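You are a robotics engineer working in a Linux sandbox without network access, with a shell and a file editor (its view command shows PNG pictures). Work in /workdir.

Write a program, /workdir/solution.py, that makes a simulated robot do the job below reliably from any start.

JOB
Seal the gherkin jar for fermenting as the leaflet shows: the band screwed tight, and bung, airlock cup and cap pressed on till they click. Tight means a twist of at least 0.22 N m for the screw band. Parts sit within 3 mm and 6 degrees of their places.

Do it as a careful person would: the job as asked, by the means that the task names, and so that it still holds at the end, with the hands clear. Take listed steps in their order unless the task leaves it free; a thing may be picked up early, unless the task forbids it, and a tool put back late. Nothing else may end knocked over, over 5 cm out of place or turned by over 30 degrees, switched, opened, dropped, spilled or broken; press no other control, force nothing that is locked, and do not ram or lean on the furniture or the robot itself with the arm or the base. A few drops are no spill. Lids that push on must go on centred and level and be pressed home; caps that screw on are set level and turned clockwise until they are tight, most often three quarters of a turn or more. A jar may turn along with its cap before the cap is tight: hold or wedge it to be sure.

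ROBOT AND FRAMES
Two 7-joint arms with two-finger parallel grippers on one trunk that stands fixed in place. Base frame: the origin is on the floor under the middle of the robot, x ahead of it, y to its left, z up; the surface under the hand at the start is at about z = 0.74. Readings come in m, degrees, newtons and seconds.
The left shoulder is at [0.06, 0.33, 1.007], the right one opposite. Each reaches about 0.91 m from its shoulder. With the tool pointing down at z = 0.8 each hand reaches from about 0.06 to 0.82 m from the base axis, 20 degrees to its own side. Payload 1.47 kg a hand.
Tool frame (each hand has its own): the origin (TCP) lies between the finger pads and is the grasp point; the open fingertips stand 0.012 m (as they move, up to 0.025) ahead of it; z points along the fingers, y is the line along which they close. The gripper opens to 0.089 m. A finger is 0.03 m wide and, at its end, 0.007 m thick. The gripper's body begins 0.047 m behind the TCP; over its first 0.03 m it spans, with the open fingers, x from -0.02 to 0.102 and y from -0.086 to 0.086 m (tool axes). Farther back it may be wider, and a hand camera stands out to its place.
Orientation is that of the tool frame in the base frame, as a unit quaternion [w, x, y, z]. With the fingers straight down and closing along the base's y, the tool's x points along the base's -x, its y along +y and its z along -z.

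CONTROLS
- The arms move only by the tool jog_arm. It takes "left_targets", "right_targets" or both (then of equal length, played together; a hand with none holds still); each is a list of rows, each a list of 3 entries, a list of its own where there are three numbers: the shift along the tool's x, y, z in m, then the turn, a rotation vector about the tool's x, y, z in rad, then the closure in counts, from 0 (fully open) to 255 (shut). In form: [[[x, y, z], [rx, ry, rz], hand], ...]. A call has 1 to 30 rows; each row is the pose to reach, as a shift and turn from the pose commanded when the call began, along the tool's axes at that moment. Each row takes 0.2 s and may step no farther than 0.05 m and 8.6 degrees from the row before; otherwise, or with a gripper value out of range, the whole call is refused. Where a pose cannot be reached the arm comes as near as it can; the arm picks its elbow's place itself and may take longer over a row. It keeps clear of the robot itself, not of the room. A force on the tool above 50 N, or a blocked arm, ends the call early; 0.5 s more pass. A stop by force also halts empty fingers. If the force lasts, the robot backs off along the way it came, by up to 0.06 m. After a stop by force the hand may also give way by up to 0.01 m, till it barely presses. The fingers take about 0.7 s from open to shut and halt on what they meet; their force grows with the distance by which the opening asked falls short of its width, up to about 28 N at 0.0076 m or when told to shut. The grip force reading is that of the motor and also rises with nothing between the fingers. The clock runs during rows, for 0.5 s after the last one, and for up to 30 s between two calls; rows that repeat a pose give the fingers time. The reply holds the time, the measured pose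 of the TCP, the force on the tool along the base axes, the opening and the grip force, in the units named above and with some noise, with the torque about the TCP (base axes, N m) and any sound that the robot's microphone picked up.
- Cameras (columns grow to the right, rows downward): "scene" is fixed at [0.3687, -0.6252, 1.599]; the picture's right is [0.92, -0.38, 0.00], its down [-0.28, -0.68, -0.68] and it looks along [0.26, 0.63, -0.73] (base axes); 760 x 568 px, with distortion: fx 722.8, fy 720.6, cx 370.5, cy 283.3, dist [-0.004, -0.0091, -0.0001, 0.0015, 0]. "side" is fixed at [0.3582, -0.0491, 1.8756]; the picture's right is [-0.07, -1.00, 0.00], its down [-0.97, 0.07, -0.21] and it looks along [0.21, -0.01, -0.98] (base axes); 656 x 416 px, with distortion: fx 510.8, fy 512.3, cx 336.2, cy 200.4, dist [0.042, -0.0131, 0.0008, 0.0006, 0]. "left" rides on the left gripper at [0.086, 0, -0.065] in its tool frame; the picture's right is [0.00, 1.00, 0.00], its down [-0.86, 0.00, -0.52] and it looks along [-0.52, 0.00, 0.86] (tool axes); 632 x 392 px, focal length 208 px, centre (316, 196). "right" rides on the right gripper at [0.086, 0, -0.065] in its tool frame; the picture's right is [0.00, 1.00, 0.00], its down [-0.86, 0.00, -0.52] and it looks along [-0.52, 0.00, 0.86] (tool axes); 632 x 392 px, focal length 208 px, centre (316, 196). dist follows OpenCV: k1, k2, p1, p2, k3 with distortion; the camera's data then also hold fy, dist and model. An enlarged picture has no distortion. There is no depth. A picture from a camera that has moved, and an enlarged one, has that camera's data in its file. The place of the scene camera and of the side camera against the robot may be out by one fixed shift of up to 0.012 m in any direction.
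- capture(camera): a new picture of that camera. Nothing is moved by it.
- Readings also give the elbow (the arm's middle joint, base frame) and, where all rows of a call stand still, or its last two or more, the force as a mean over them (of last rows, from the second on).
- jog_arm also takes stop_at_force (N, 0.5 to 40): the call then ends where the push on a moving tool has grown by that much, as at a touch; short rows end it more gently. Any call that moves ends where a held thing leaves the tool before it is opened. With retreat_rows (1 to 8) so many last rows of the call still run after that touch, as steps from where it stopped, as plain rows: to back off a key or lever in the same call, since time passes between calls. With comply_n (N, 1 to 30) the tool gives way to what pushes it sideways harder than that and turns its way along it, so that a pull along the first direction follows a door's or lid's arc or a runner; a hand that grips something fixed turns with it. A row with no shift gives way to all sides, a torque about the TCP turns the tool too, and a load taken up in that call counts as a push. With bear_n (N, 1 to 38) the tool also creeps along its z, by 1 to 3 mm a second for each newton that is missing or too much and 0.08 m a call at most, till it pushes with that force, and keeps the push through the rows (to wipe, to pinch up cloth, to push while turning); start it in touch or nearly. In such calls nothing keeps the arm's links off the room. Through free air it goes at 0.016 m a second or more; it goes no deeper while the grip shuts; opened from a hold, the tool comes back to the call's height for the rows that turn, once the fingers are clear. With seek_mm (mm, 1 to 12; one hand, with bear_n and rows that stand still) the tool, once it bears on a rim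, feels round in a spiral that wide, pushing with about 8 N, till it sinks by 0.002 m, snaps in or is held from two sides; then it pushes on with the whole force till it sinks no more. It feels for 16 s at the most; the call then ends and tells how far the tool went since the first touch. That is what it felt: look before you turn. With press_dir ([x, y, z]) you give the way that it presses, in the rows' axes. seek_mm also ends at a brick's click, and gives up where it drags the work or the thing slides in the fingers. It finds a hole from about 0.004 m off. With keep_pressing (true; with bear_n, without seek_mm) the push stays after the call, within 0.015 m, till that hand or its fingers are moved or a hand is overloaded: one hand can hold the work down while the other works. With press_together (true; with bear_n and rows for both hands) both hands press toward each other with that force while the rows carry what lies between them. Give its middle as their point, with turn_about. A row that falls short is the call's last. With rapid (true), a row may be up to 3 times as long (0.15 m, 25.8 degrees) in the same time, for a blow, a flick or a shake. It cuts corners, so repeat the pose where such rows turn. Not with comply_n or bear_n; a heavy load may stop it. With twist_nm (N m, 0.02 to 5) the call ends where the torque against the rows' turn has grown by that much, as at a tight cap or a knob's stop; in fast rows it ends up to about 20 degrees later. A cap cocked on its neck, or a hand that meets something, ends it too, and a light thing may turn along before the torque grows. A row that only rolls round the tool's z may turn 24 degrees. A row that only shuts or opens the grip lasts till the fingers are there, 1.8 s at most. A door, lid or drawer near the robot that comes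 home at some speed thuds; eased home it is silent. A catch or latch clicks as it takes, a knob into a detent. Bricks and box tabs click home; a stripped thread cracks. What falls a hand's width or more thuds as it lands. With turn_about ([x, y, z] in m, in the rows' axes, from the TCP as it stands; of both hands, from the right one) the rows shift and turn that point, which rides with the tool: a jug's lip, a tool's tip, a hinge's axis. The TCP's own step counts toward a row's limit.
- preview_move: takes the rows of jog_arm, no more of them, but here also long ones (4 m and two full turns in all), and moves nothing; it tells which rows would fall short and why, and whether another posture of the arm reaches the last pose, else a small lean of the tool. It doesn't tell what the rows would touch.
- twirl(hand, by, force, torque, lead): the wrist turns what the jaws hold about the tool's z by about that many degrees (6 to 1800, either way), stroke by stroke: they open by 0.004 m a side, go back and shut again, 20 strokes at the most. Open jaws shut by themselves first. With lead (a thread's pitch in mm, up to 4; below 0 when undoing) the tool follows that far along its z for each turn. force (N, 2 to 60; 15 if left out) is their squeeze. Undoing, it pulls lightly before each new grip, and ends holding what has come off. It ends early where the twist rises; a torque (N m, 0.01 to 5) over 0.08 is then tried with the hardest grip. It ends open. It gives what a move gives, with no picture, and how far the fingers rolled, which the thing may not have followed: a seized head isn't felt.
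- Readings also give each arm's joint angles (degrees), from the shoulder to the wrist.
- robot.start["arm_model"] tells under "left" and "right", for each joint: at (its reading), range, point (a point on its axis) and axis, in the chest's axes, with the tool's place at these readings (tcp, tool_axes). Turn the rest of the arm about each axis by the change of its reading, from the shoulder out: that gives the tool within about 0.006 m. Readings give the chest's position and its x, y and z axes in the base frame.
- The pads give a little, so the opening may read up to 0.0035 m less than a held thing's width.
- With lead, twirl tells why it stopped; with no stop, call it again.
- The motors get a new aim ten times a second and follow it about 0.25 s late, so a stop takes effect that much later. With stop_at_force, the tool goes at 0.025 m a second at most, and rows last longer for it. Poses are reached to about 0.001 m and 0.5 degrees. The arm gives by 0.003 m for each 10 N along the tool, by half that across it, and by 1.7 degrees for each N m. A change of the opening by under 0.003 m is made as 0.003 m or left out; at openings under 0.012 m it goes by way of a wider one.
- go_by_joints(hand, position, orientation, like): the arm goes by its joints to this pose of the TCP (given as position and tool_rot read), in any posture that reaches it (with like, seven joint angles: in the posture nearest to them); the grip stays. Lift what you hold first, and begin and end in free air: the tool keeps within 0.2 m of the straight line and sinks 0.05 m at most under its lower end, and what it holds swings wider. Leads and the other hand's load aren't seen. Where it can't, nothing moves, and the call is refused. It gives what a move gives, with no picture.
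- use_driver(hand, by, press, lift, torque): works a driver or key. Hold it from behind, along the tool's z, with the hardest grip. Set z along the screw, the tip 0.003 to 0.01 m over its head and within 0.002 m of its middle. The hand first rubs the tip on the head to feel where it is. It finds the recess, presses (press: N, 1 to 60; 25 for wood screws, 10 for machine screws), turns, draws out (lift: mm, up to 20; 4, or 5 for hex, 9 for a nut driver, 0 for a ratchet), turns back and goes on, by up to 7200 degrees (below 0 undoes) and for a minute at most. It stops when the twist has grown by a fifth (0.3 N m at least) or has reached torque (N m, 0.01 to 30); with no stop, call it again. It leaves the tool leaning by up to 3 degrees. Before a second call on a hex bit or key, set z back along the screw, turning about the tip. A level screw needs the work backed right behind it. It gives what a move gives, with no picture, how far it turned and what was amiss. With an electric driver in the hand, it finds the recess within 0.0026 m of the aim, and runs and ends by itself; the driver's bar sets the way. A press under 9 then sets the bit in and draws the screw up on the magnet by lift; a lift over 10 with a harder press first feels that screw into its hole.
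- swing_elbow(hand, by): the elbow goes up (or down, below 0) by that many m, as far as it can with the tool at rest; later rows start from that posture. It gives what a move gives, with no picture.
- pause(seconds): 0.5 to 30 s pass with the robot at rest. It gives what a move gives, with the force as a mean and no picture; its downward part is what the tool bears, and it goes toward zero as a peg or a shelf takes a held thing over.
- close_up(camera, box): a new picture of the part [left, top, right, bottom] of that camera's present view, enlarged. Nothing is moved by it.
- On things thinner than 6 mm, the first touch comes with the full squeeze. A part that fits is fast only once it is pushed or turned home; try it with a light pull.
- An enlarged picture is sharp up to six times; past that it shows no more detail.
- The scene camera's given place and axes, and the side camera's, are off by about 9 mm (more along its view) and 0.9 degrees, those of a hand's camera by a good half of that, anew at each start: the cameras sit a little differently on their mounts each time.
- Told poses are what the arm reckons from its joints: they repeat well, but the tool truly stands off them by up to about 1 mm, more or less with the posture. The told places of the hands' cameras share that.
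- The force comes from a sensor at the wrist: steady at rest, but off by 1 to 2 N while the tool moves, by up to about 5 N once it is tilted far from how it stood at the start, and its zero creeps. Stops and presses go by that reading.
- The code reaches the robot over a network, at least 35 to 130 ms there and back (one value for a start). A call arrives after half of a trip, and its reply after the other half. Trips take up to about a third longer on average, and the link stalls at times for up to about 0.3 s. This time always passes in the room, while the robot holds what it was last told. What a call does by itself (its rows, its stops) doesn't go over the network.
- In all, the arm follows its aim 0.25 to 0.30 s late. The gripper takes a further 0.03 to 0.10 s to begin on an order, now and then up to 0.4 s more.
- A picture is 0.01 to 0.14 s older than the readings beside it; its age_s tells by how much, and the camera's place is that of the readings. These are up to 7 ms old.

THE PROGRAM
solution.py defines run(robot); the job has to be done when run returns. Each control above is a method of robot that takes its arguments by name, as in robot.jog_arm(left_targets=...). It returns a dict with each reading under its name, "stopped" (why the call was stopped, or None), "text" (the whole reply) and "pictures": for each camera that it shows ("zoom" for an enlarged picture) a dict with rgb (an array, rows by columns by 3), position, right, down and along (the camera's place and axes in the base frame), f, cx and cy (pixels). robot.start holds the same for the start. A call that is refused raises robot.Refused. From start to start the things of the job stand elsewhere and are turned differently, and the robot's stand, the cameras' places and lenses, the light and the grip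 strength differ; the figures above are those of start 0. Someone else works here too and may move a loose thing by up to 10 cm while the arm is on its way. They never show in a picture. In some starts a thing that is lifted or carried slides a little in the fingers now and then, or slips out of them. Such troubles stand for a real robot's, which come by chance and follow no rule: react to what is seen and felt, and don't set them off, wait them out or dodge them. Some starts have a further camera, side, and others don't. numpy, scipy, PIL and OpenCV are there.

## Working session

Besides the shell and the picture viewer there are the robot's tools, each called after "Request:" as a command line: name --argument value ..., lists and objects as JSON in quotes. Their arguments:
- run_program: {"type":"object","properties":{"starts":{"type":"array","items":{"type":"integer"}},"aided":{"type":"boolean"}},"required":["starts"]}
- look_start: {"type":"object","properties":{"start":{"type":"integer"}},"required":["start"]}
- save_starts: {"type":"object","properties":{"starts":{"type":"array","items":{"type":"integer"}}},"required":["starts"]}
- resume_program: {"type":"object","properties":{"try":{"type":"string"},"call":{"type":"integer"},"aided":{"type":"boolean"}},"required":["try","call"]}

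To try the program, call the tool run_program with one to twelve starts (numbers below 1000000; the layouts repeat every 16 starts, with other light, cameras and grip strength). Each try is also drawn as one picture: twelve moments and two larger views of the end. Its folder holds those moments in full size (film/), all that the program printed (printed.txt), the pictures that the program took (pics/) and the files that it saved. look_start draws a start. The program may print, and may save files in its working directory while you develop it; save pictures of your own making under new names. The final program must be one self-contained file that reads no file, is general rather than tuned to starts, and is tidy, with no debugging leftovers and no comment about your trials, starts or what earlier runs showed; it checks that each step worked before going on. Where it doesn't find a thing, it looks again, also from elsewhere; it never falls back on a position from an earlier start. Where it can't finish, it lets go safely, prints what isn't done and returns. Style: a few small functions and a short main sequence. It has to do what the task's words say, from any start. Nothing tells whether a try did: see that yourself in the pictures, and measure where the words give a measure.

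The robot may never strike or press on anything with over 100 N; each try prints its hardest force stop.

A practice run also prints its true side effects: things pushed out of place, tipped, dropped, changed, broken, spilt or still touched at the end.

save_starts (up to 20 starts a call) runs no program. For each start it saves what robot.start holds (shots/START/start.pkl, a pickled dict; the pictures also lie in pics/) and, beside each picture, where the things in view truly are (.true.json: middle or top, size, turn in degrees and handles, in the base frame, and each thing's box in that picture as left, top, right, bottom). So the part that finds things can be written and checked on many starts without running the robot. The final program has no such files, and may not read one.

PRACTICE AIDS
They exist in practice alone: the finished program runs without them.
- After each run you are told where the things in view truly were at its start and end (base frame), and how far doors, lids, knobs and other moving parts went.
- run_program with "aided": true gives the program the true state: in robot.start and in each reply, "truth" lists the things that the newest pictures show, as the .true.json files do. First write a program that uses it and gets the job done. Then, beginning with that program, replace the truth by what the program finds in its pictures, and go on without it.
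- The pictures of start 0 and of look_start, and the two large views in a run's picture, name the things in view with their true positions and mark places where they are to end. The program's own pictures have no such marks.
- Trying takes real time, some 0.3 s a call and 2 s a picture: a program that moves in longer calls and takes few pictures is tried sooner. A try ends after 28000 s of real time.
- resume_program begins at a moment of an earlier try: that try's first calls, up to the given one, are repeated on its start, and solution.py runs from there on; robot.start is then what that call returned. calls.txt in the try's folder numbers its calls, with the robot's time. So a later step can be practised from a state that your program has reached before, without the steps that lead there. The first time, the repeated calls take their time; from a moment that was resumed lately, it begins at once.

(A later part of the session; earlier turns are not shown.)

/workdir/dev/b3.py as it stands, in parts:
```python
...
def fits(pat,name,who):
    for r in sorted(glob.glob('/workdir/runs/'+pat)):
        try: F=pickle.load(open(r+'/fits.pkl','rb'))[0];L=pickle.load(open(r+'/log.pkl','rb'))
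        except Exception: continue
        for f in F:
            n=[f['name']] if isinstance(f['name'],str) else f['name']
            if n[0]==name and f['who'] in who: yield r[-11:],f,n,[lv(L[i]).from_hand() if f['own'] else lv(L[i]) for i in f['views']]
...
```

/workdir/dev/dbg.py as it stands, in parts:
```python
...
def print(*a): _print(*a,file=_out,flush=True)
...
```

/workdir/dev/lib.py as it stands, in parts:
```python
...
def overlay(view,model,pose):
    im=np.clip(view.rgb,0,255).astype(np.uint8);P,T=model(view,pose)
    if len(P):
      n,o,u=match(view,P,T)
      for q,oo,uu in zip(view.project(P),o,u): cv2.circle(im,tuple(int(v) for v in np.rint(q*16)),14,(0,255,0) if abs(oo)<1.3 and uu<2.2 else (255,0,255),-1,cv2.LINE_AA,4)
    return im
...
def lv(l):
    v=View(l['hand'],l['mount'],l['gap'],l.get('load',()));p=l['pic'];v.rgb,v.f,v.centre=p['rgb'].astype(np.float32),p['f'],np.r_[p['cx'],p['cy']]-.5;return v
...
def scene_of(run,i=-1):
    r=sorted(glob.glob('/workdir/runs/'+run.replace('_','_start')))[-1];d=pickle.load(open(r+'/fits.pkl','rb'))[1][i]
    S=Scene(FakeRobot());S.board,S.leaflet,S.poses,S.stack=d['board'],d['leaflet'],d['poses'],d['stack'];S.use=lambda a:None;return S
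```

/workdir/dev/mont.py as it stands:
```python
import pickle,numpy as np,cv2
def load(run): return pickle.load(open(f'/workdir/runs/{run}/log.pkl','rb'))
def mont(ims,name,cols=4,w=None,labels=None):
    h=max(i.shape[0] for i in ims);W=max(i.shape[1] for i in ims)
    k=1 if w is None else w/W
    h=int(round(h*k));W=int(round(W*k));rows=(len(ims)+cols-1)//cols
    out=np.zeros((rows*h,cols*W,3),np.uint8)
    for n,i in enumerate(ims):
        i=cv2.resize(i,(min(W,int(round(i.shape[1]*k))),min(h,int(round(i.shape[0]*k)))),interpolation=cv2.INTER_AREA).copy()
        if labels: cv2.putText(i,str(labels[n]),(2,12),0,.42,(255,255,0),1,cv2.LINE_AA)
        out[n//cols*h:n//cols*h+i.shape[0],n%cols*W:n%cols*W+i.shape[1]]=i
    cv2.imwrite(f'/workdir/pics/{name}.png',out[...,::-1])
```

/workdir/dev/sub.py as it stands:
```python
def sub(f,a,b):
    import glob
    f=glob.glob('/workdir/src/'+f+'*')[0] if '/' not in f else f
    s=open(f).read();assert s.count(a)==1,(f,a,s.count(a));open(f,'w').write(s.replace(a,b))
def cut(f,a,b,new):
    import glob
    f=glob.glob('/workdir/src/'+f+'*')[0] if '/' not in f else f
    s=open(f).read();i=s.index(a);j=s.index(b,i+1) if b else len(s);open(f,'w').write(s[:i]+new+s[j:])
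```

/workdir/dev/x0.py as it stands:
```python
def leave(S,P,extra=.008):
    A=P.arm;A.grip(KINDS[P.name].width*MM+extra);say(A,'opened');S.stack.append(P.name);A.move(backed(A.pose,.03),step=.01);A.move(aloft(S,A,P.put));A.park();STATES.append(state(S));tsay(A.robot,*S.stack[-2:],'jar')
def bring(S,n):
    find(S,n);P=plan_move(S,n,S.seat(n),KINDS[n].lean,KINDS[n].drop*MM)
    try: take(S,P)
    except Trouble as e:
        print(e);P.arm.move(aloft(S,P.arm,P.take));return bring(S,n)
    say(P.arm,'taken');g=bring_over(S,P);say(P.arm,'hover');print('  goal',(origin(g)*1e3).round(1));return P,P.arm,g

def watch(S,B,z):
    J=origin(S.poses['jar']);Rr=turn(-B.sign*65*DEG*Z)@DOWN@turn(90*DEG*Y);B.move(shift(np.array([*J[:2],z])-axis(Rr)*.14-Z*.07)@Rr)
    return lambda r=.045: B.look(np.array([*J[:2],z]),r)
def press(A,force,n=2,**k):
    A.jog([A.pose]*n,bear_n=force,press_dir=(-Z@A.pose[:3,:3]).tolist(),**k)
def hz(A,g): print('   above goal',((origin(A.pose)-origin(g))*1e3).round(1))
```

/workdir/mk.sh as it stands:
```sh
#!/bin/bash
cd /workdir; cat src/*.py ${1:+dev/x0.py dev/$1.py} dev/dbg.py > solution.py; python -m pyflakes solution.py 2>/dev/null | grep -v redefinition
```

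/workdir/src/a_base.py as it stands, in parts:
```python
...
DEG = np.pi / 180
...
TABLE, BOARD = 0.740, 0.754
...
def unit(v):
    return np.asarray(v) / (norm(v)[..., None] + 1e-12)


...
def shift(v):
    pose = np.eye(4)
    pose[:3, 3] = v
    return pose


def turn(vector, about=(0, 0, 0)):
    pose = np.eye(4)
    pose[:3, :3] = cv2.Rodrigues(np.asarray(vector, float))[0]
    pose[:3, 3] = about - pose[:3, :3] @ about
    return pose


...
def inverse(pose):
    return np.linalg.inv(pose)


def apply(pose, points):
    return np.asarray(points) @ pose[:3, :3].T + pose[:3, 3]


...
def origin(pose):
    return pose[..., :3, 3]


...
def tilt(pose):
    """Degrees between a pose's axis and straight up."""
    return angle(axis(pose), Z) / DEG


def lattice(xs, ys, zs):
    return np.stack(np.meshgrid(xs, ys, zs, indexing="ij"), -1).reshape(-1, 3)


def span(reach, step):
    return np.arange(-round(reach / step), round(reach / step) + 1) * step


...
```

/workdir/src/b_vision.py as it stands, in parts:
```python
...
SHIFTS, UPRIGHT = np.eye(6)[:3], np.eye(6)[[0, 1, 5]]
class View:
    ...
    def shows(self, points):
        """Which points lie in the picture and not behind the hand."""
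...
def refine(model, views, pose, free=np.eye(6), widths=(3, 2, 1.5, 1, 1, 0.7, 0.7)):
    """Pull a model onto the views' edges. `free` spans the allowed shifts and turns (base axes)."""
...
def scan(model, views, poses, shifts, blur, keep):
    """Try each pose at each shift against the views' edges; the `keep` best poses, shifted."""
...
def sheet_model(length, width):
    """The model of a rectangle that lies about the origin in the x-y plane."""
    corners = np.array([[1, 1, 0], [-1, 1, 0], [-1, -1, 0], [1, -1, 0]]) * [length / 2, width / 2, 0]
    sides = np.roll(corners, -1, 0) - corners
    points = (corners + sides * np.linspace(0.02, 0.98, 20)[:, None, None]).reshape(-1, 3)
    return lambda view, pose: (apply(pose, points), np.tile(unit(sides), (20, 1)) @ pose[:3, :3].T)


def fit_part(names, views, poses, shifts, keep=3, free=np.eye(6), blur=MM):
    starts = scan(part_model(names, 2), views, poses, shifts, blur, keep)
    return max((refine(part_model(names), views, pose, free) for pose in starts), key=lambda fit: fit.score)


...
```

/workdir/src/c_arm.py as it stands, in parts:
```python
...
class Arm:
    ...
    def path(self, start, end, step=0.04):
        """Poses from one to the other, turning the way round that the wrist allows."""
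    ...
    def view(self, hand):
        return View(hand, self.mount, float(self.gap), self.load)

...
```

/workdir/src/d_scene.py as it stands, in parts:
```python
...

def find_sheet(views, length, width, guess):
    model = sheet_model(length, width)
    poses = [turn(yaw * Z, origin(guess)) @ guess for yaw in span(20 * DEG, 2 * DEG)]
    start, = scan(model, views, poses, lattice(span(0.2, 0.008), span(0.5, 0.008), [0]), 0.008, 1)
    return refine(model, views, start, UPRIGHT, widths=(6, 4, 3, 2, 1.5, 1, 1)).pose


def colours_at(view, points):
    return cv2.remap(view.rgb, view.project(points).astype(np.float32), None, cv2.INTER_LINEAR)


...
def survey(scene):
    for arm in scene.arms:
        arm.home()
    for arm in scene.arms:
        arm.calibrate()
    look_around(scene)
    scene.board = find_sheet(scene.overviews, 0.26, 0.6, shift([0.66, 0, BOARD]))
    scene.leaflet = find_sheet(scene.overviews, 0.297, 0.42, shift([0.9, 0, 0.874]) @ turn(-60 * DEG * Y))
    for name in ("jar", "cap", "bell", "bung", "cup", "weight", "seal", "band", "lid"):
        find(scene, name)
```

```bash
cd /workdir && cat dev/lib.py dev/b2.py dev/sub.py; ls runs | tr '\n' ' '; ls shots | tr '\n' ' '; python -c "
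import json,glob
for f in sorted(glob.glob('shots/10/*.true.json')+glob.glob('shots/10/pics/*.true.json'))[:4]:
    d=json.load(open(f));print(f,[ (x['name'],x.get('centre'),x.get('size'),x.get('yaw')) for x in (d if isinstance(d,list) else d['things']) if 'leaf' in x['name'] or 'board' in x['name']])
"
```

```text
import sys,glob,pickle,time;sys.path.insert(0,'/workdir/dev')
from mont import *
for f in sorted(glob.glob('/workdir/src/*.py')): exec(compile(open(f).read(),f,'exec'))
np.set_printoptions(precision=4,suppress=True,linewidth=170)
def overlay(view,model,pose):
    im=np.clip(view.rgb,0,255).astype(np.uint8);P,T=model(view,pose)
    if len(P):
      n,o,u=match(view,P,T)
      for q,oo,uu in zip(view.project(P),o,u): cv2.circle(im,tuple(int(v) for v in np.rint(q*16)),14,(0,255,0) if abs(oo)<1.3 and uu<2.2 else (255,0,255),-1,cv2.LINE_AA,4)
    return im
def camT(p):
    T=np.eye(4);u,_,v=np.linalg.svd(np.stack([p['right'],p['down'],p['along']],1));T[:3,:3]=u@v;T[:3,3]=p['position'];return T
def oldview(l,mount):
    H=np.eye(4);H[:3,:3]=camT(l['pic'])[:3,:3]@CAMERA_MOUNT[:3,:3].T;H[:3,3]=l['p'];return View(l['pic'],H,mount,l['gap'])
NAMES={'gherkin jar':'jar','pickle weight':'weight','rubber jar seal':'seal','holed jar lid':'lid','screw band':'band','rubber bung':'bung','airlock cup':'cup','airlock bell':'bell','airlock cap':'cap'}
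def lv(l):
    v=View(l['hand'],l['mount'],l['gap'],l.get('load',()));p=l['pic'];v.rgb,v.f,v.centre=p['rgb'].astype(np.float32),p['f'],np.r_[p['cx'],p['cy']]-.5;return v
import json
def true_layout(s):
    T={}
    for c in ('scene','side','left','right'): T.update({NAMES.get(t['name'],t['name'].split()[-1]):t for t in json.load(open(f'/workdir/shots/{s%16}/pics/000_{c}.true.json'))['things']})
    return T
class FakeRobot:
    Refused=KeyError
    def pause(s,**k): return {**{f'{a}_{b}':v for a,y in (('left',.43),('right',-.43)) for b,v in dict(position=[.35,y,1.08],tool_rot=[0,1,0,0],wrist_force=[0,0,0],ft_torque=[0,0,0],finger_gap=.089).items()},'text':'','stopped':None}
    def preview_move(s,**k): return {'text':'every row is in reach'}
def scene_of(run,i=-1):
    r=sorted(glob.glob('/workdir/runs/'+run.replace('_','_start')))[-1];d=pickle.load(open(r+'/fits.pkl','rb'))[1][i]
    S=Scene(FakeRobot());S.board,S.leaflet,S.poses,S.stack=d['board'],d['leaflet'],d['poses'],d['stack'];S.use=lambda a:None;return S
from lib import *
from multiprocessing import Pool
def d(p): return f"{p.arm.side[0]}{180-angle(axis(p.hold),Z)/DEG:.0f}w{p.width*1e3:.0f}:"+'>'.join('%.0f/%.0f'%(norm(p.arm.lean_and_twist(h)[0])/DEG,p.arm.lean_and_twist(h)[1]/DEG) for h in(p.take,p.put))
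def mj(S,h=None):
    j=S.poses['jar']
    for spot,lift in jar_spots(S,h)[:24:4]:
        if jar_is_handy(S) and norm(spot-origin(j))<.015: S.centre_on(origin(j));return 'stay'
        p=plan_move(S,'jar',[shift(spot)],(80,90) if 'cup' in S.stack else (0,60))
        if p: S.centre_on(spot);return f'jar {d(p)} {norm(spot-origin(j))*100:.0f}cm {lift}'
    return 'jarFAIL'
def sim(S,n):
    s=n+' '
    for _ in range(4):
        tip=90*round(tilt(S.poses[n])/90)
        if p:=plan_fitting(S,n): return s+d(p)
        if tip and n!='cup' and (p:=plan_passing(S,n)): return s+'PASS '+' '.join(map(d,p))
        if p:=(n!='cup' and plan_staging(S,n,0)) or (tip and plan_staging(S,n,tip)): s+=d(p)+' + ';S.poses[n]=p.put@p.hold
        else:
            s+=mj(S,n)+' + '
            if s.endswith(('stay + ','FAIL + ')): break
    return s+'FAIL'
def job(r):
    S=scene_of(r,0);t=time.time()
    if len(S.poses)<9: return ''
    o=[mj(S)]
    for n in PARTS:
        s=sim(S,n);S.stack.append(n)
        if '+' in s or 'PASS' in s or n=='cup': o.append(s)
    return f"{r[-2:]} {time.time()-t:.0f}s "+'; '.join(o)
if __name__=='__main__':
  for s in Pool(2).imap(job,sys.argv[1:] or [f'027_{s}' for s in range(48,61) if s!=57]+['025_41','025_42','016_13','016_14']): print(s)
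def sub(f,a,b):
    import glob
    f=glob.glob('/workdir/src/'+f+'*')[0] if '/' not in f else f
    s=open(f).read();assert s.count(a)==1,(f,a,s.count(a));open(f,'w').write(s.replace(a,b))
def cut(f,a,b,new):
    import glob
    f=glob.glob('/workdir/src/'+f+'*')[0] if '/' not in f else f
    s=open(f).read();i=s.index(a);j=s.index(b,i+1) if b else len(s);open(f,'w').write(s[:i]+new+s[j:])
002_start0 003_start5 004_start5 005_start5 006_start5 007_start5 008_start14 008_start5 008_start8 008_start9 009_start5 010_start1 010_start15 010_start5 011_start5 012_start5 013_start5 014_start5 015_start16 015_start17 015_start18 015_start19 015_start20 015_start22 015_start23 015_start24 015_start25 015_start26 015_start27 015_start28 016_start13 016_start14 017_start13 018_start13 019_start13 020_start13 021_start13 022_start13 023_start13 024_start13 025_start32 025_start33 025_start34 025_start35 025_start36 025_start37 025_start38 025_start39 025_start40 025_start41 025_start42 025_start43 026_start33 026_start45 027_start48 027_start49 027_start50 027_start51 027_start52 027_start53 027_start54 027_start55 027_start56 027_start58 027_start59 027_start60 028_start57 0 1 10 11 12 13 14 15 2 3 4 5 6 7 8 9 shots/10/pics/000_left.true.json []
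shots/10/pics/000_right.true.json []
shots/10/pics/000_scene.true.json []
shots/10/pics/000_side.true.json []
```

```bash
cd /workdir/dev && cat > /tmp/a.py <<'E'
import sys;sys.path.insert(0,'/workdir/dev')
from lib import *
for r in sorted(glob.glob('/workdir/runs/02[57]_*'),key=lambda r:int(r[-2:])%16):
    try: d=pickle.load(open(r+'/fits.pkl','rb'))[1][0]
    except Exception as e: print(r,e);continue
    L=d['leaflet'];B=d['board']
    print(r[-11:],int(r[-2:])%16,origin(L).round(3),round(np.arctan2(-L[0,1],L[1,1])/DEG),origin(B).round(3),round(np.arctan2(-B[0,1],B[1,1])/DEG), apply(inverse(B),origin(L)).round(3))
E
python /tmp/a.py
```

```text
027_start48 0 [ 0.908 -0.217  0.874] -2 [0.652 0.115 0.754] 0 [ 0.259 -0.33   0.12 ]
025_start32 0 [ 0.908 -0.216  0.874] -2 [0.651 0.116 0.754] 0 [ 0.259 -0.33   0.12 ]
027_start49 1 [ 0.851 -0.318  0.874] 3 [ 0.608 -0.044  0.754] 2 [ 0.233 -0.282  0.12 ]
025_start33 1 [ 0.851 -0.318  0.874] 4 [ 0.608 -0.045  0.754] 2 [ 0.233 -0.281  0.12 ]
025_start34 2 [ 0.85  -0.218  0.874] 2 [0.612 0.071 0.754] -2 [ 0.245 -0.282  0.12 ]
027_start50 2 [ 0.852 -0.218  0.874] 2 [0.613 0.071 0.754] -1 [ 0.246 -0.282  0.12 ]
027_start51 3 [ 0.861 -0.247  0.874] 1 [0.612 0.001 0.754] 0 [ 0.248 -0.248  0.12 ]
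025_start35 3 [ 0.862 -0.248  0.874] 1 [ 0.613 -0.001  0.754] 0 [ 0.249 -0.247  0.12 ]
027_start52 4 [ 0.842 -0.229  0.874] 2 [0.62  0.072 0.754] -1 [ 0.226 -0.298  0.12 ]
025_start36 4 [ 0.838 -0.23   0.874] 0 [0.623 0.07  0.754] -1 [ 0.22  -0.297  0.12 ]
027_start53 5 [ 0.851 -0.344  0.874] 4 [ 0.606 -0.079  0.754] 2 [ 0.235 -0.274  0.12 ]
025_start37 5 [ 0.852 -0.346  0.874] 4 [ 0.608 -0.078  0.754] 2 [ 0.235 -0.276  0.12 ]
025_start38 6 [ 0.907 -0.137  0.874] 1 [0.661 0.1   0.754] 0 [ 0.246 -0.236  0.12 ]
027_start54 6 [ 0.908 -0.136  0.874] 1 [0.663 0.101 0.754] 0 [ 0.245 -0.237  0.12 ]
025_start39 7 [ 0.907 -0.256  0.874] 0 [0.665 0.055 0.754] 0 [ 0.243 -0.311  0.12 ]
027_start55 7 [ 0.903 -0.254  0.874] 0 [0.663 0.056 0.754] 0 [ 0.24  -0.309  0.12 ]
027_start56 8 [ 0.912 -0.15   0.874] 0 [0.662 0.101 0.754] 0 [ 0.251 -0.25   0.12 ]
025_start40 8 [ 0.912 -0.15   0.874] 0 [0.661 0.1   0.754] 0 [ 0.251 -0.25   0.12 ]
025_start41 9 [ 0.903 -0.437  0.874] 3 [ 0.66  -0.028  0.754] 0 [ 0.243 -0.409  0.12 ]
027_start58 10 [ 0.933 -0.136  0.874] 5 [ 0.706 -0.036  0.754] 0 [ 0.227 -0.1    0.12 ]
025_start42 10 [ 0.948 -0.293  0.874] 4 [ 0.708 -0.037  0.754] 0 [ 0.239 -0.257  0.12 ]
025_start43 11 [ 0.899 -0.237  0.874] -4 [0.659 0.025 0.754] -1 [ 0.247 -0.256  0.12 ]
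027_start59 11 [ 0.901 -0.237  0.874] -3 [0.661 0.025 0.754] -1 [ 0.247 -0.256  0.12 ]
027_start60 12 [ 0.941 -0.334  0.874] 5 [ 0.689 -0.114  0.754] -1 [ 0.257 -0.214  0.12 ]
```

```bash
cd /workdir/dev && cat mont.py && cat > /tmp/a.py <<'E'
import sys;sys.path.insert(0,'/workdir/dev')
from lib import *
L=pickle.load(open('/workdir/runs/027_start58/log.pkl','rb'))
V=[lv(l) for l in L if l['pic']['f']<210][:6]
a=scene_of('027_58',0).leaflet;b=scene_of('025_42',0).leaflet
m=sheet_model(.297,.42)
ims=[overlay(v,m,b) for v in V]
im=np.vstack([np.hstack(ims[:3]),np.hstack(ims[3:])]);cv2.imwrite('/workdir/pics/m.png',im[...,::-1])
for p in (a,b): f=refine(m,V,p,UPRIGHT,widths=(6,4,3,2,1.5,1,1));print(origin(f.pose),f.score,f.share)
E
python /tmp/a.py
```

```text
import pickle,numpy as np,cv2
def load(run): return pickle.load(open(f'/workdir/runs/{run}/log.pkl','rb'))
def mont(ims,name,cols=4,w=None,labels=None):
    h=max(i.shape[0] for i in ims);W=max(i.shape[1] for i in ims)
    k=1 if w is None else w/W
    h=int(round(h*k));W=int(round(W*k));rows=(len(ims)+cols-1)//cols
    out=np.zeros((rows*h,cols*W,3),np.uint8)
    for n,i in enumerate(ims):
        i=cv2.resize(i,(min(W,int(round(i.shape[1]*k))),min(h,int(round(i.shape[0]*k)))),interpolation=cv2.INTER_AREA).copy()
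        if labels: cv2.putText(i,str(labels[n]),(2,12),0,.42,(255,255,0),1,cv2.LINE_AA)
        out[n//cols*h:n//cols*h+i.shape[0],n%cols*W:n%cols*W+i.shape[1]]=i
    cv2.imwrite(f'/workdir/pics/{name}.png',out[...,::-1])
[ 0.9328 -0.1365  0.874 ] -63.48893655115057 0.26773138218510295
[ 0.9449 -0.2923  0.874 ] 14.860369634631752 0.4309591034054828
```

View /workdir/pics/m.png

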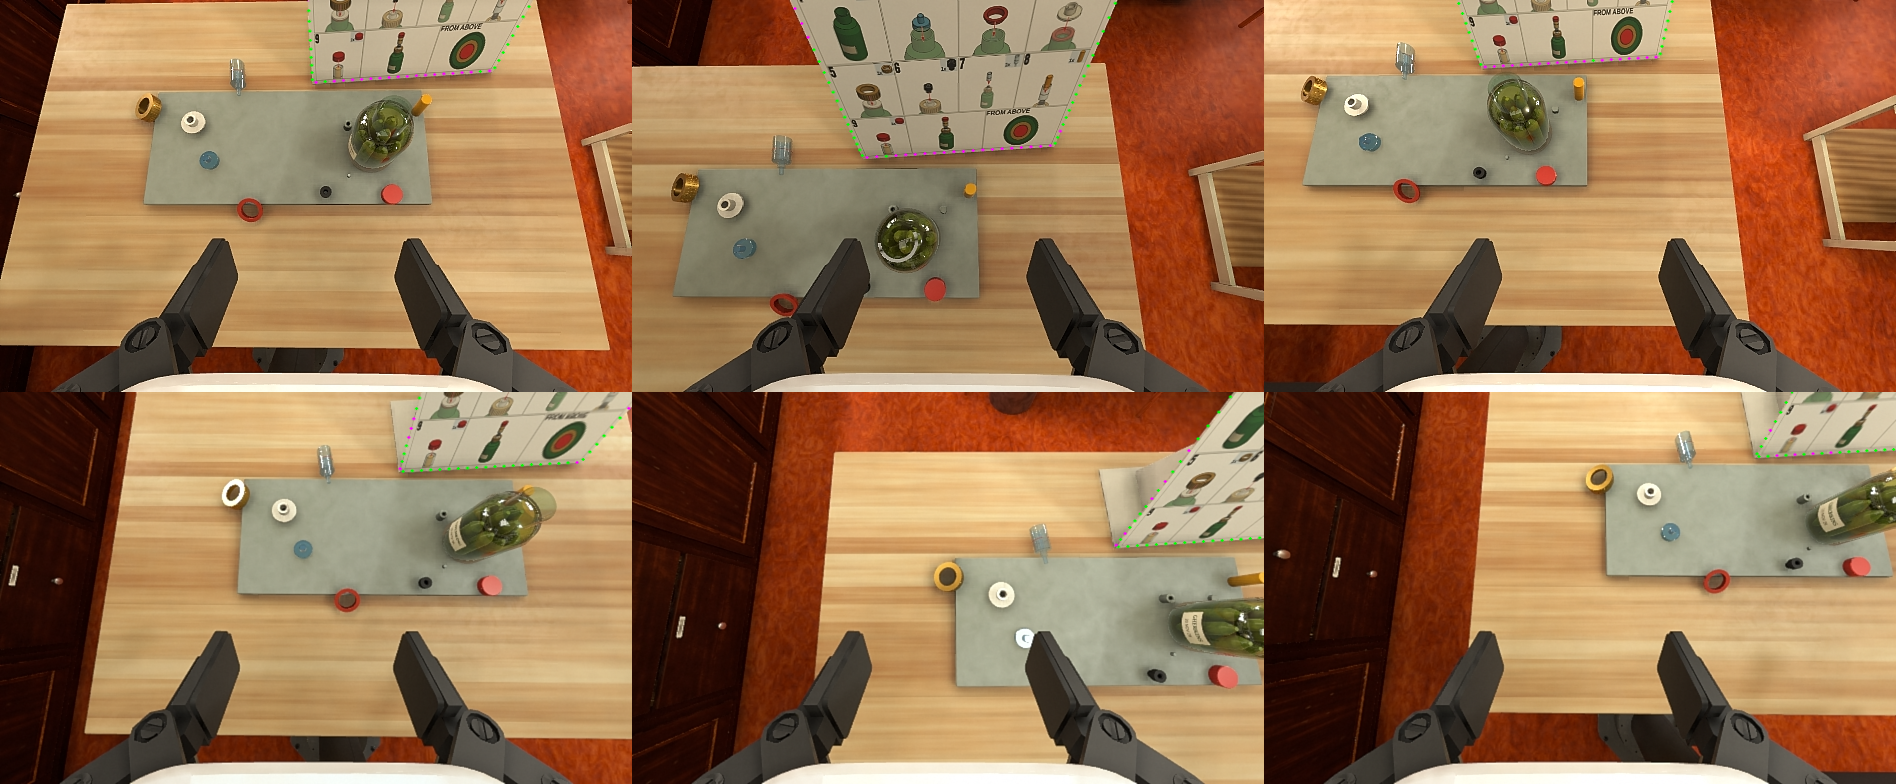

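```bash
cd /workdir/dev && cat > /tmp/a.py <<'E'
import sys;sys.path.insert(0,'/workdir/dev')
from lib import *
def sm(l,w):
    m=sheet_model(l,w)
    def f(v,p):
        P,T=m(v,p);s=v.shows(P);return P[s],T[s]
    return f
O={}
for r in sorted(glob.glob('/workdir/runs/02[57]_*'),key=lambda r:int(r[-2:])%16):
    L=pickle.load(open(r+'/log.pkl','rb'))
    O[r[-11:]]=([l for l in L if l['pic']['f']<210][:6],pickle.load(open(r+'/fits.pkl','rb'))[1][0])
pickle.dump(O,open('/tmp/ov.pkl','wb'))
for r,(L,d) in O.items():
    V=[lv(l) for l in L];p=d['leaflet']
    f=refine(sm(.297,.42),V,p,widths=(6,6,4,4,3,3,2,2,1.5,1.5,1,1))
    print(r,origin(f.pose),round(tilt(f.pose),1),round(f.share,2),'foot',apply(inverse(d['board'])@f.pose,[-.1485,0,0]))
E
python /tmp/a.py
```

```text
027_start48 [ 0.9076 -0.2168  0.8767] 60.1 0.96 foot [ 0.1845 -0.3278 -0.006 ]
025_start32 [ 0.9074 -0.2151  0.8754] 60.3 0.9 foot [ 0.185  -0.3274 -0.0076]
027_start49 [ 0.8503 -0.3176  0.8753] 60.2 0.96 foot [ 0.1586 -0.2836 -0.0075]
025_start33 [ 0.8508 -0.3171  0.8766] 60.3 0.88 foot [ 0.1588 -0.2824 -0.0063]
025_start34 [ 0.8493 -0.2177  0.8755] 60.2 0.92 foot [ 0.1711 -0.286  -0.0073]
027_start50 [ 0.8505 -0.2174  0.8767] 60.4 0.93 foot [ 0.1715 -0.2859 -0.0064]
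027_start51 [ 0.8605 -0.2465  0.8748] 60.2 0.97 foot [ 0.1743 -0.2497 -0.0081]
025_start35 [ 0.8614 -0.2473  0.8765] 60.1 0.96 foot [ 0.1739 -0.2486 -0.0062]
027_start52 [ 0.8428 -0.2291  0.8758] 58.6 0.74 foot [ 0.1492 -0.2992 -0.005 ]
025_start36 [ 0.8389 -0.2296  0.8777] 59.8 0.84 foot [ 0.1463 -0.2972 -0.0048]
027_start53 [ 0.8514 -0.3434  0.876 ] 59.9 0.84 foot [ 0.1608 -0.2754 -0.0065]
025_start37 [ 0.8513 -0.3462  0.8745] 60.5 0.88 foot [ 0.1614 -0.2785 -0.0087]
025_start38 [ 0.9069 -0.1363  0.8741] 59.8 0.95 foot [ 0.1717 -0.2374 -0.0082]
027_start54 [ 0.9078 -0.1354  0.8762] 60.3 0.9 foot [ 0.1712 -0.2384 -0.0067]
025_start39 [ 0.904  -0.253   0.8783] 60.1 0.96 foot [ 0.1658 -0.3076 -0.0044]
027_start55 [ 0.9022 -0.2531  0.8758] 60.1 0.95 foot [ 0.166  -0.3093 -0.007 ]
027_start56 [ 0.9114 -0.1495  0.8761] 60.0 0.98 foot [ 0.1756 -0.2498 -0.0066]
025_start40 [ 0.9111 -0.1502  0.8758] 59.9 0.99 foot [ 0.1757 -0.2494 -0.0066]
025_start41 [ 0.899  -0.436   0.8788] 60.8 0.53 foot [ 0.1669 -0.4119 -0.0049]
027_start58 [ 0.93   -0.136   0.8723] 62.6 0.55 foot [ 0.1561 -0.1063 -0.0135]
025_start42 [ 0.9473 -0.2917  0.8761] 59.9 0.92 foot [ 0.1642 -0.2608 -0.0064]
025_start43 [ 0.8989 -0.2368  0.8745] 60.1 0.98 foot [ 0.1724 -0.2536 -0.0082]
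027_start59 [ 0.9    -0.237   0.8758] 60.2 0.96 foot [ 0.1723 -0.2538 -0.007 ]
027_start60 [ 0.9406 -0.3337  0.8747] 60.0 0.94 foot [ 0.1827 -0.2219 -0.0079]
```

```bash
cd /workdir/dev && python - <<'E'
from sub import *
sub('b_','''    points = (corners + sides * np.linspace(0.02, 0.98, 20)[:, None, None]).reshape(-1, 3)
    return lambda view, pose: (apply(pose, points), np.tile(unit(sides), (20, 1)) @ pose[:3, :3].T)
''','''    points = (corners + sides * np.linspace(0.02, 0.98, 20)[:, None, None]).reshape(-1, 3)
    tangents = np.tile(unit(sides), (20, 1))

    def model(view, pose):
        seen = view.shows(apply(pose, points))
        return apply(pose, points[seen]), tangents[seen] @ pose[:3, :3].T
    return model
''')
cut('d_','def find_sheet','def colours_at','''def find_sheet(views, length, width, guess):
    """Find a rectangle of known height and slope anywhere on the table."""
    model = sheet_model(length, width)
    poses = [shift(y * Y) @ turn(yaw * Z, origin(guess)) @ guess for y, yaw in product(span(0.5, 0.1), span(15 * DEG, 3 * DEG))]
    starts = scan(model, views, poses, lattice(span(0.16, 0.008), span(0.05, 0.008), [0]), 0.008, 10)
    fits = [refine(model, views, start, UPRIGHT, widths=(6, 4, 3, 2, 1.5, 1, 1)) for start in starts]
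    return max(fits, key=lambda fit: fit.score).pose


''')
sub('d_','shift([0.9, 0, 0.874])','shift([0.9, 0, 0.876])')
E
cat > /tmp/a.py <<'E'
import sys;sys.path.insert(0,'/workdir/dev')
from lib import *
O=pickle.load(open('/tmp/ov.pkl','rb'))
for r,(L,d) in O.items():
    V=[lv(l) for l in L];t=time.time()
    b=find_sheet(V, 0.26, 0.6, shift([0.66, 0, BOARD]));l=find_sheet(V, 0.297, 0.42, shift([0.9, 0, 0.876]) @ turn(-60 * DEG * Y))
    print(r,((origin(b)-origin(d['board']))*1e3).round(),((origin(l)-origin(d['leaflet']))*1e3).round(),round(refine(sheet_model(.26,.6),V,b,UPRIGHT,(1,)).share,2),round(refine(sheet_model(.297,.42),V,l,UPRIGHT,(1,)).share,2),round(time.time()-t,1))
E
python /tmp/a.py
```

```text
027_start48 [-0. -0.  0.] [-1.  0.  2.] 0.8 0.96 1.8
025_start32 [-0.  0.  0.] [-0.  0.  2.] 0.79 0.89 1.9
027_start49 [-0. -0.  0.] [-0.  0.  2.] 0.74 0.96 1.8
025_start33 [ 0. -0.  0.] [-0.  1.  2.] 0.73 0.86 1.8
025_start34 [-0.  0.  0.] [-0.  0.  2.] 0.77 0.93 1.8
027_start50 [-0. -0.  0.] [-0.  0.  2.] 0.8 0.92 1.8
027_start51 [-0.  0.  0.] [-0.  0.  2.] 0.82 0.96 1.8
025_start35 [-0. -0.  0.] [-0.  0.  2.] 0.8 0.95 1.7
027_start52 [-0. -0.  0.] [-4. -0.  2.] 0.61 0.73 1.8
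025_start36 [-0.  0.  0.] [1. 0. 2.] 0.7 0.79 1.7
027_start53 [-0. -0.  0.] [1. 0. 2.] 0.74 0.84 1.7
025_start37 [0. 0. 0.] [0. 0. 2.] 0.78 0.9 1.8
025_start38 [-0.  0.  0.] [-1.  0.  2.] 0.81 0.91 1.8
027_start54 [-0. -0.  0.] [-0.  0.  2.] 0.8 0.89 1.8
025_start39 [-0.  0.  0.] [-2.  3.  2.] 0.77 0.89 1.8
027_start55 [0. 0. 0.] [-0.  0.  2.] 0.75 0.95 1.7
027_start56 [-0. -0.  0.] [-1.  0.  2.] 0.7 0.98 1.8
025_start40 [-0.  0.  0.] [-1.  0.  2.] 0.7 0.98 1.8
025_start41 [-0. -0.  0.] [-5. 76.  2.] 0.7 0.88 1.8
027_start58 [ 0. -0.  0.] [  11. -156.    2.] 0.78 0.9 1.8
025_start42 [-0.  0.  0.] [-1.  0.  2.] 0.77 0.91 1.8
025_start43 [-0.  0.  0.] [-1.  0.  2.] 0.79 0.95 1.8
027_start59 [-0.  0.  0.] [-0.  0.  2.] 0.82 0.96 1.8
027_start60 [0. 0. 0.] [-0.  0.  2.] 0.81 0.92 1.8
```

```bash
cd /workdir/dev && python - <<'E'
import pickle,numpy as np
from lib import *
O=pickle.load(open('/tmp/ov.pkl','rb'))
for r in ('027_start58','025_start41'):
    V=[lv(l) for l in O[r][0]];l=find_sheet(V, 0.297, 0.42, shift([0.9, 0, 0.876]) @ turn(-60 * DEG * Y))
    f=f'/workdir/runs/{r}/fits.pkl';F=pickle.load(open(f,'rb'))
    for s in F[1]: s['leaflet']=l
    pickle.dump(F,open(f,'wb'))
E
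time python b2.py; cd ..; ./mk.sh
```

```text
48 9s jar l0w57:1/-3>0/-3 7cm 0.004; cup l80w34:22/-44>80/-3
49 6s jar r0w57:0/-1>0/3 9cm 0.004; cup r70w34:22/-56>70/4
50 8s jar l0w57:0/-4>0/-2 15cm 0.004; cup r80w34:22/123>80/-5
51 5s jar l40w57:26/3>40/-4 19cm 0.004; cup r80w34:9/53>80/4
52 6s jar l0w57:0/-4>0/1 8cm 0.004; cup l100w34:14/20>100/1
53 5s jar r0w57:1/-4>0/4 4cm 0.004; cup l60w34:30/-112>60/-4
54 7s jar l0w57:2/-4>0/-1 8cm 0.004; cup r70w34:22/-95>70/-5
55 5s jar l0w57:0/-5>0/-5 4cm 0.004; weight r0w14:1/2>0/1 + l0w14:0/-12>0/-5; lid PASS r160w52:17/-2>77/-91 l0w24:90/11>0/-5; cup r60w34:30/111>60/4; bell PASS r180w22:0/2>90/-15 l0w22:90/11>0/-5
56 5s jar l10w57:10/5>10/1 22cm 0.004; cup l100w34:22/15>100/1; bell PASS r180w22:0/-4>90/-15 l0w22:90/11>0/1
58 8s jar r0w57:0/-1>0/4 17cm 0.055; weight l0w14:1/-2>0/-2 + r0w14:0/-2>0/4; cup l120w34:33/31>30/38 + r70w34:22/-42>70/4
59 5s jar l0w57:0/-2>0/3 10cm 0.004; cup r70w34:22/-103>70/0; bell PASS r120w22:31/86>48/39 l20w22:90/11>20/3
60 4s jar r0w57:0/3>0/-4 8cm 0.004; cup r60w34:30/-99>60/-4; bell PASS r100w22:18/99>36/23 l30w22:90/11>30/4
41 7s jar r10w57:10/3>10/-0 7cm 0.004; lid l60w24:32/11>60/-3 + r0w24:0/-3>0/-0; band l40w60:16/1>40/-3 + r0w60:0/-3>0/-0; bung PASS r180w14:0/-5>90/-16 l0w23:90/11>0/1; cup l70w34:22/-112>70/1
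42 9s jar r0w57:0/-1>0/3 18cm 0.055; weight l0w14:0/-2>0/5 + r0w14:0/-4>0/3; cup l120w34:35/32>30/38 + r70w34:22/-42>70/3
13 13s jar l0w57:0/-4>0/1 7cm 0.004; cup l40w34:49/35>40/90
14 5s jar r0w57:0/1>0/3 5cm 0.004; cup r100w34:15/96>100/3
real	0m54.090s
user	1m45.552s
sys	0m0.099s
```

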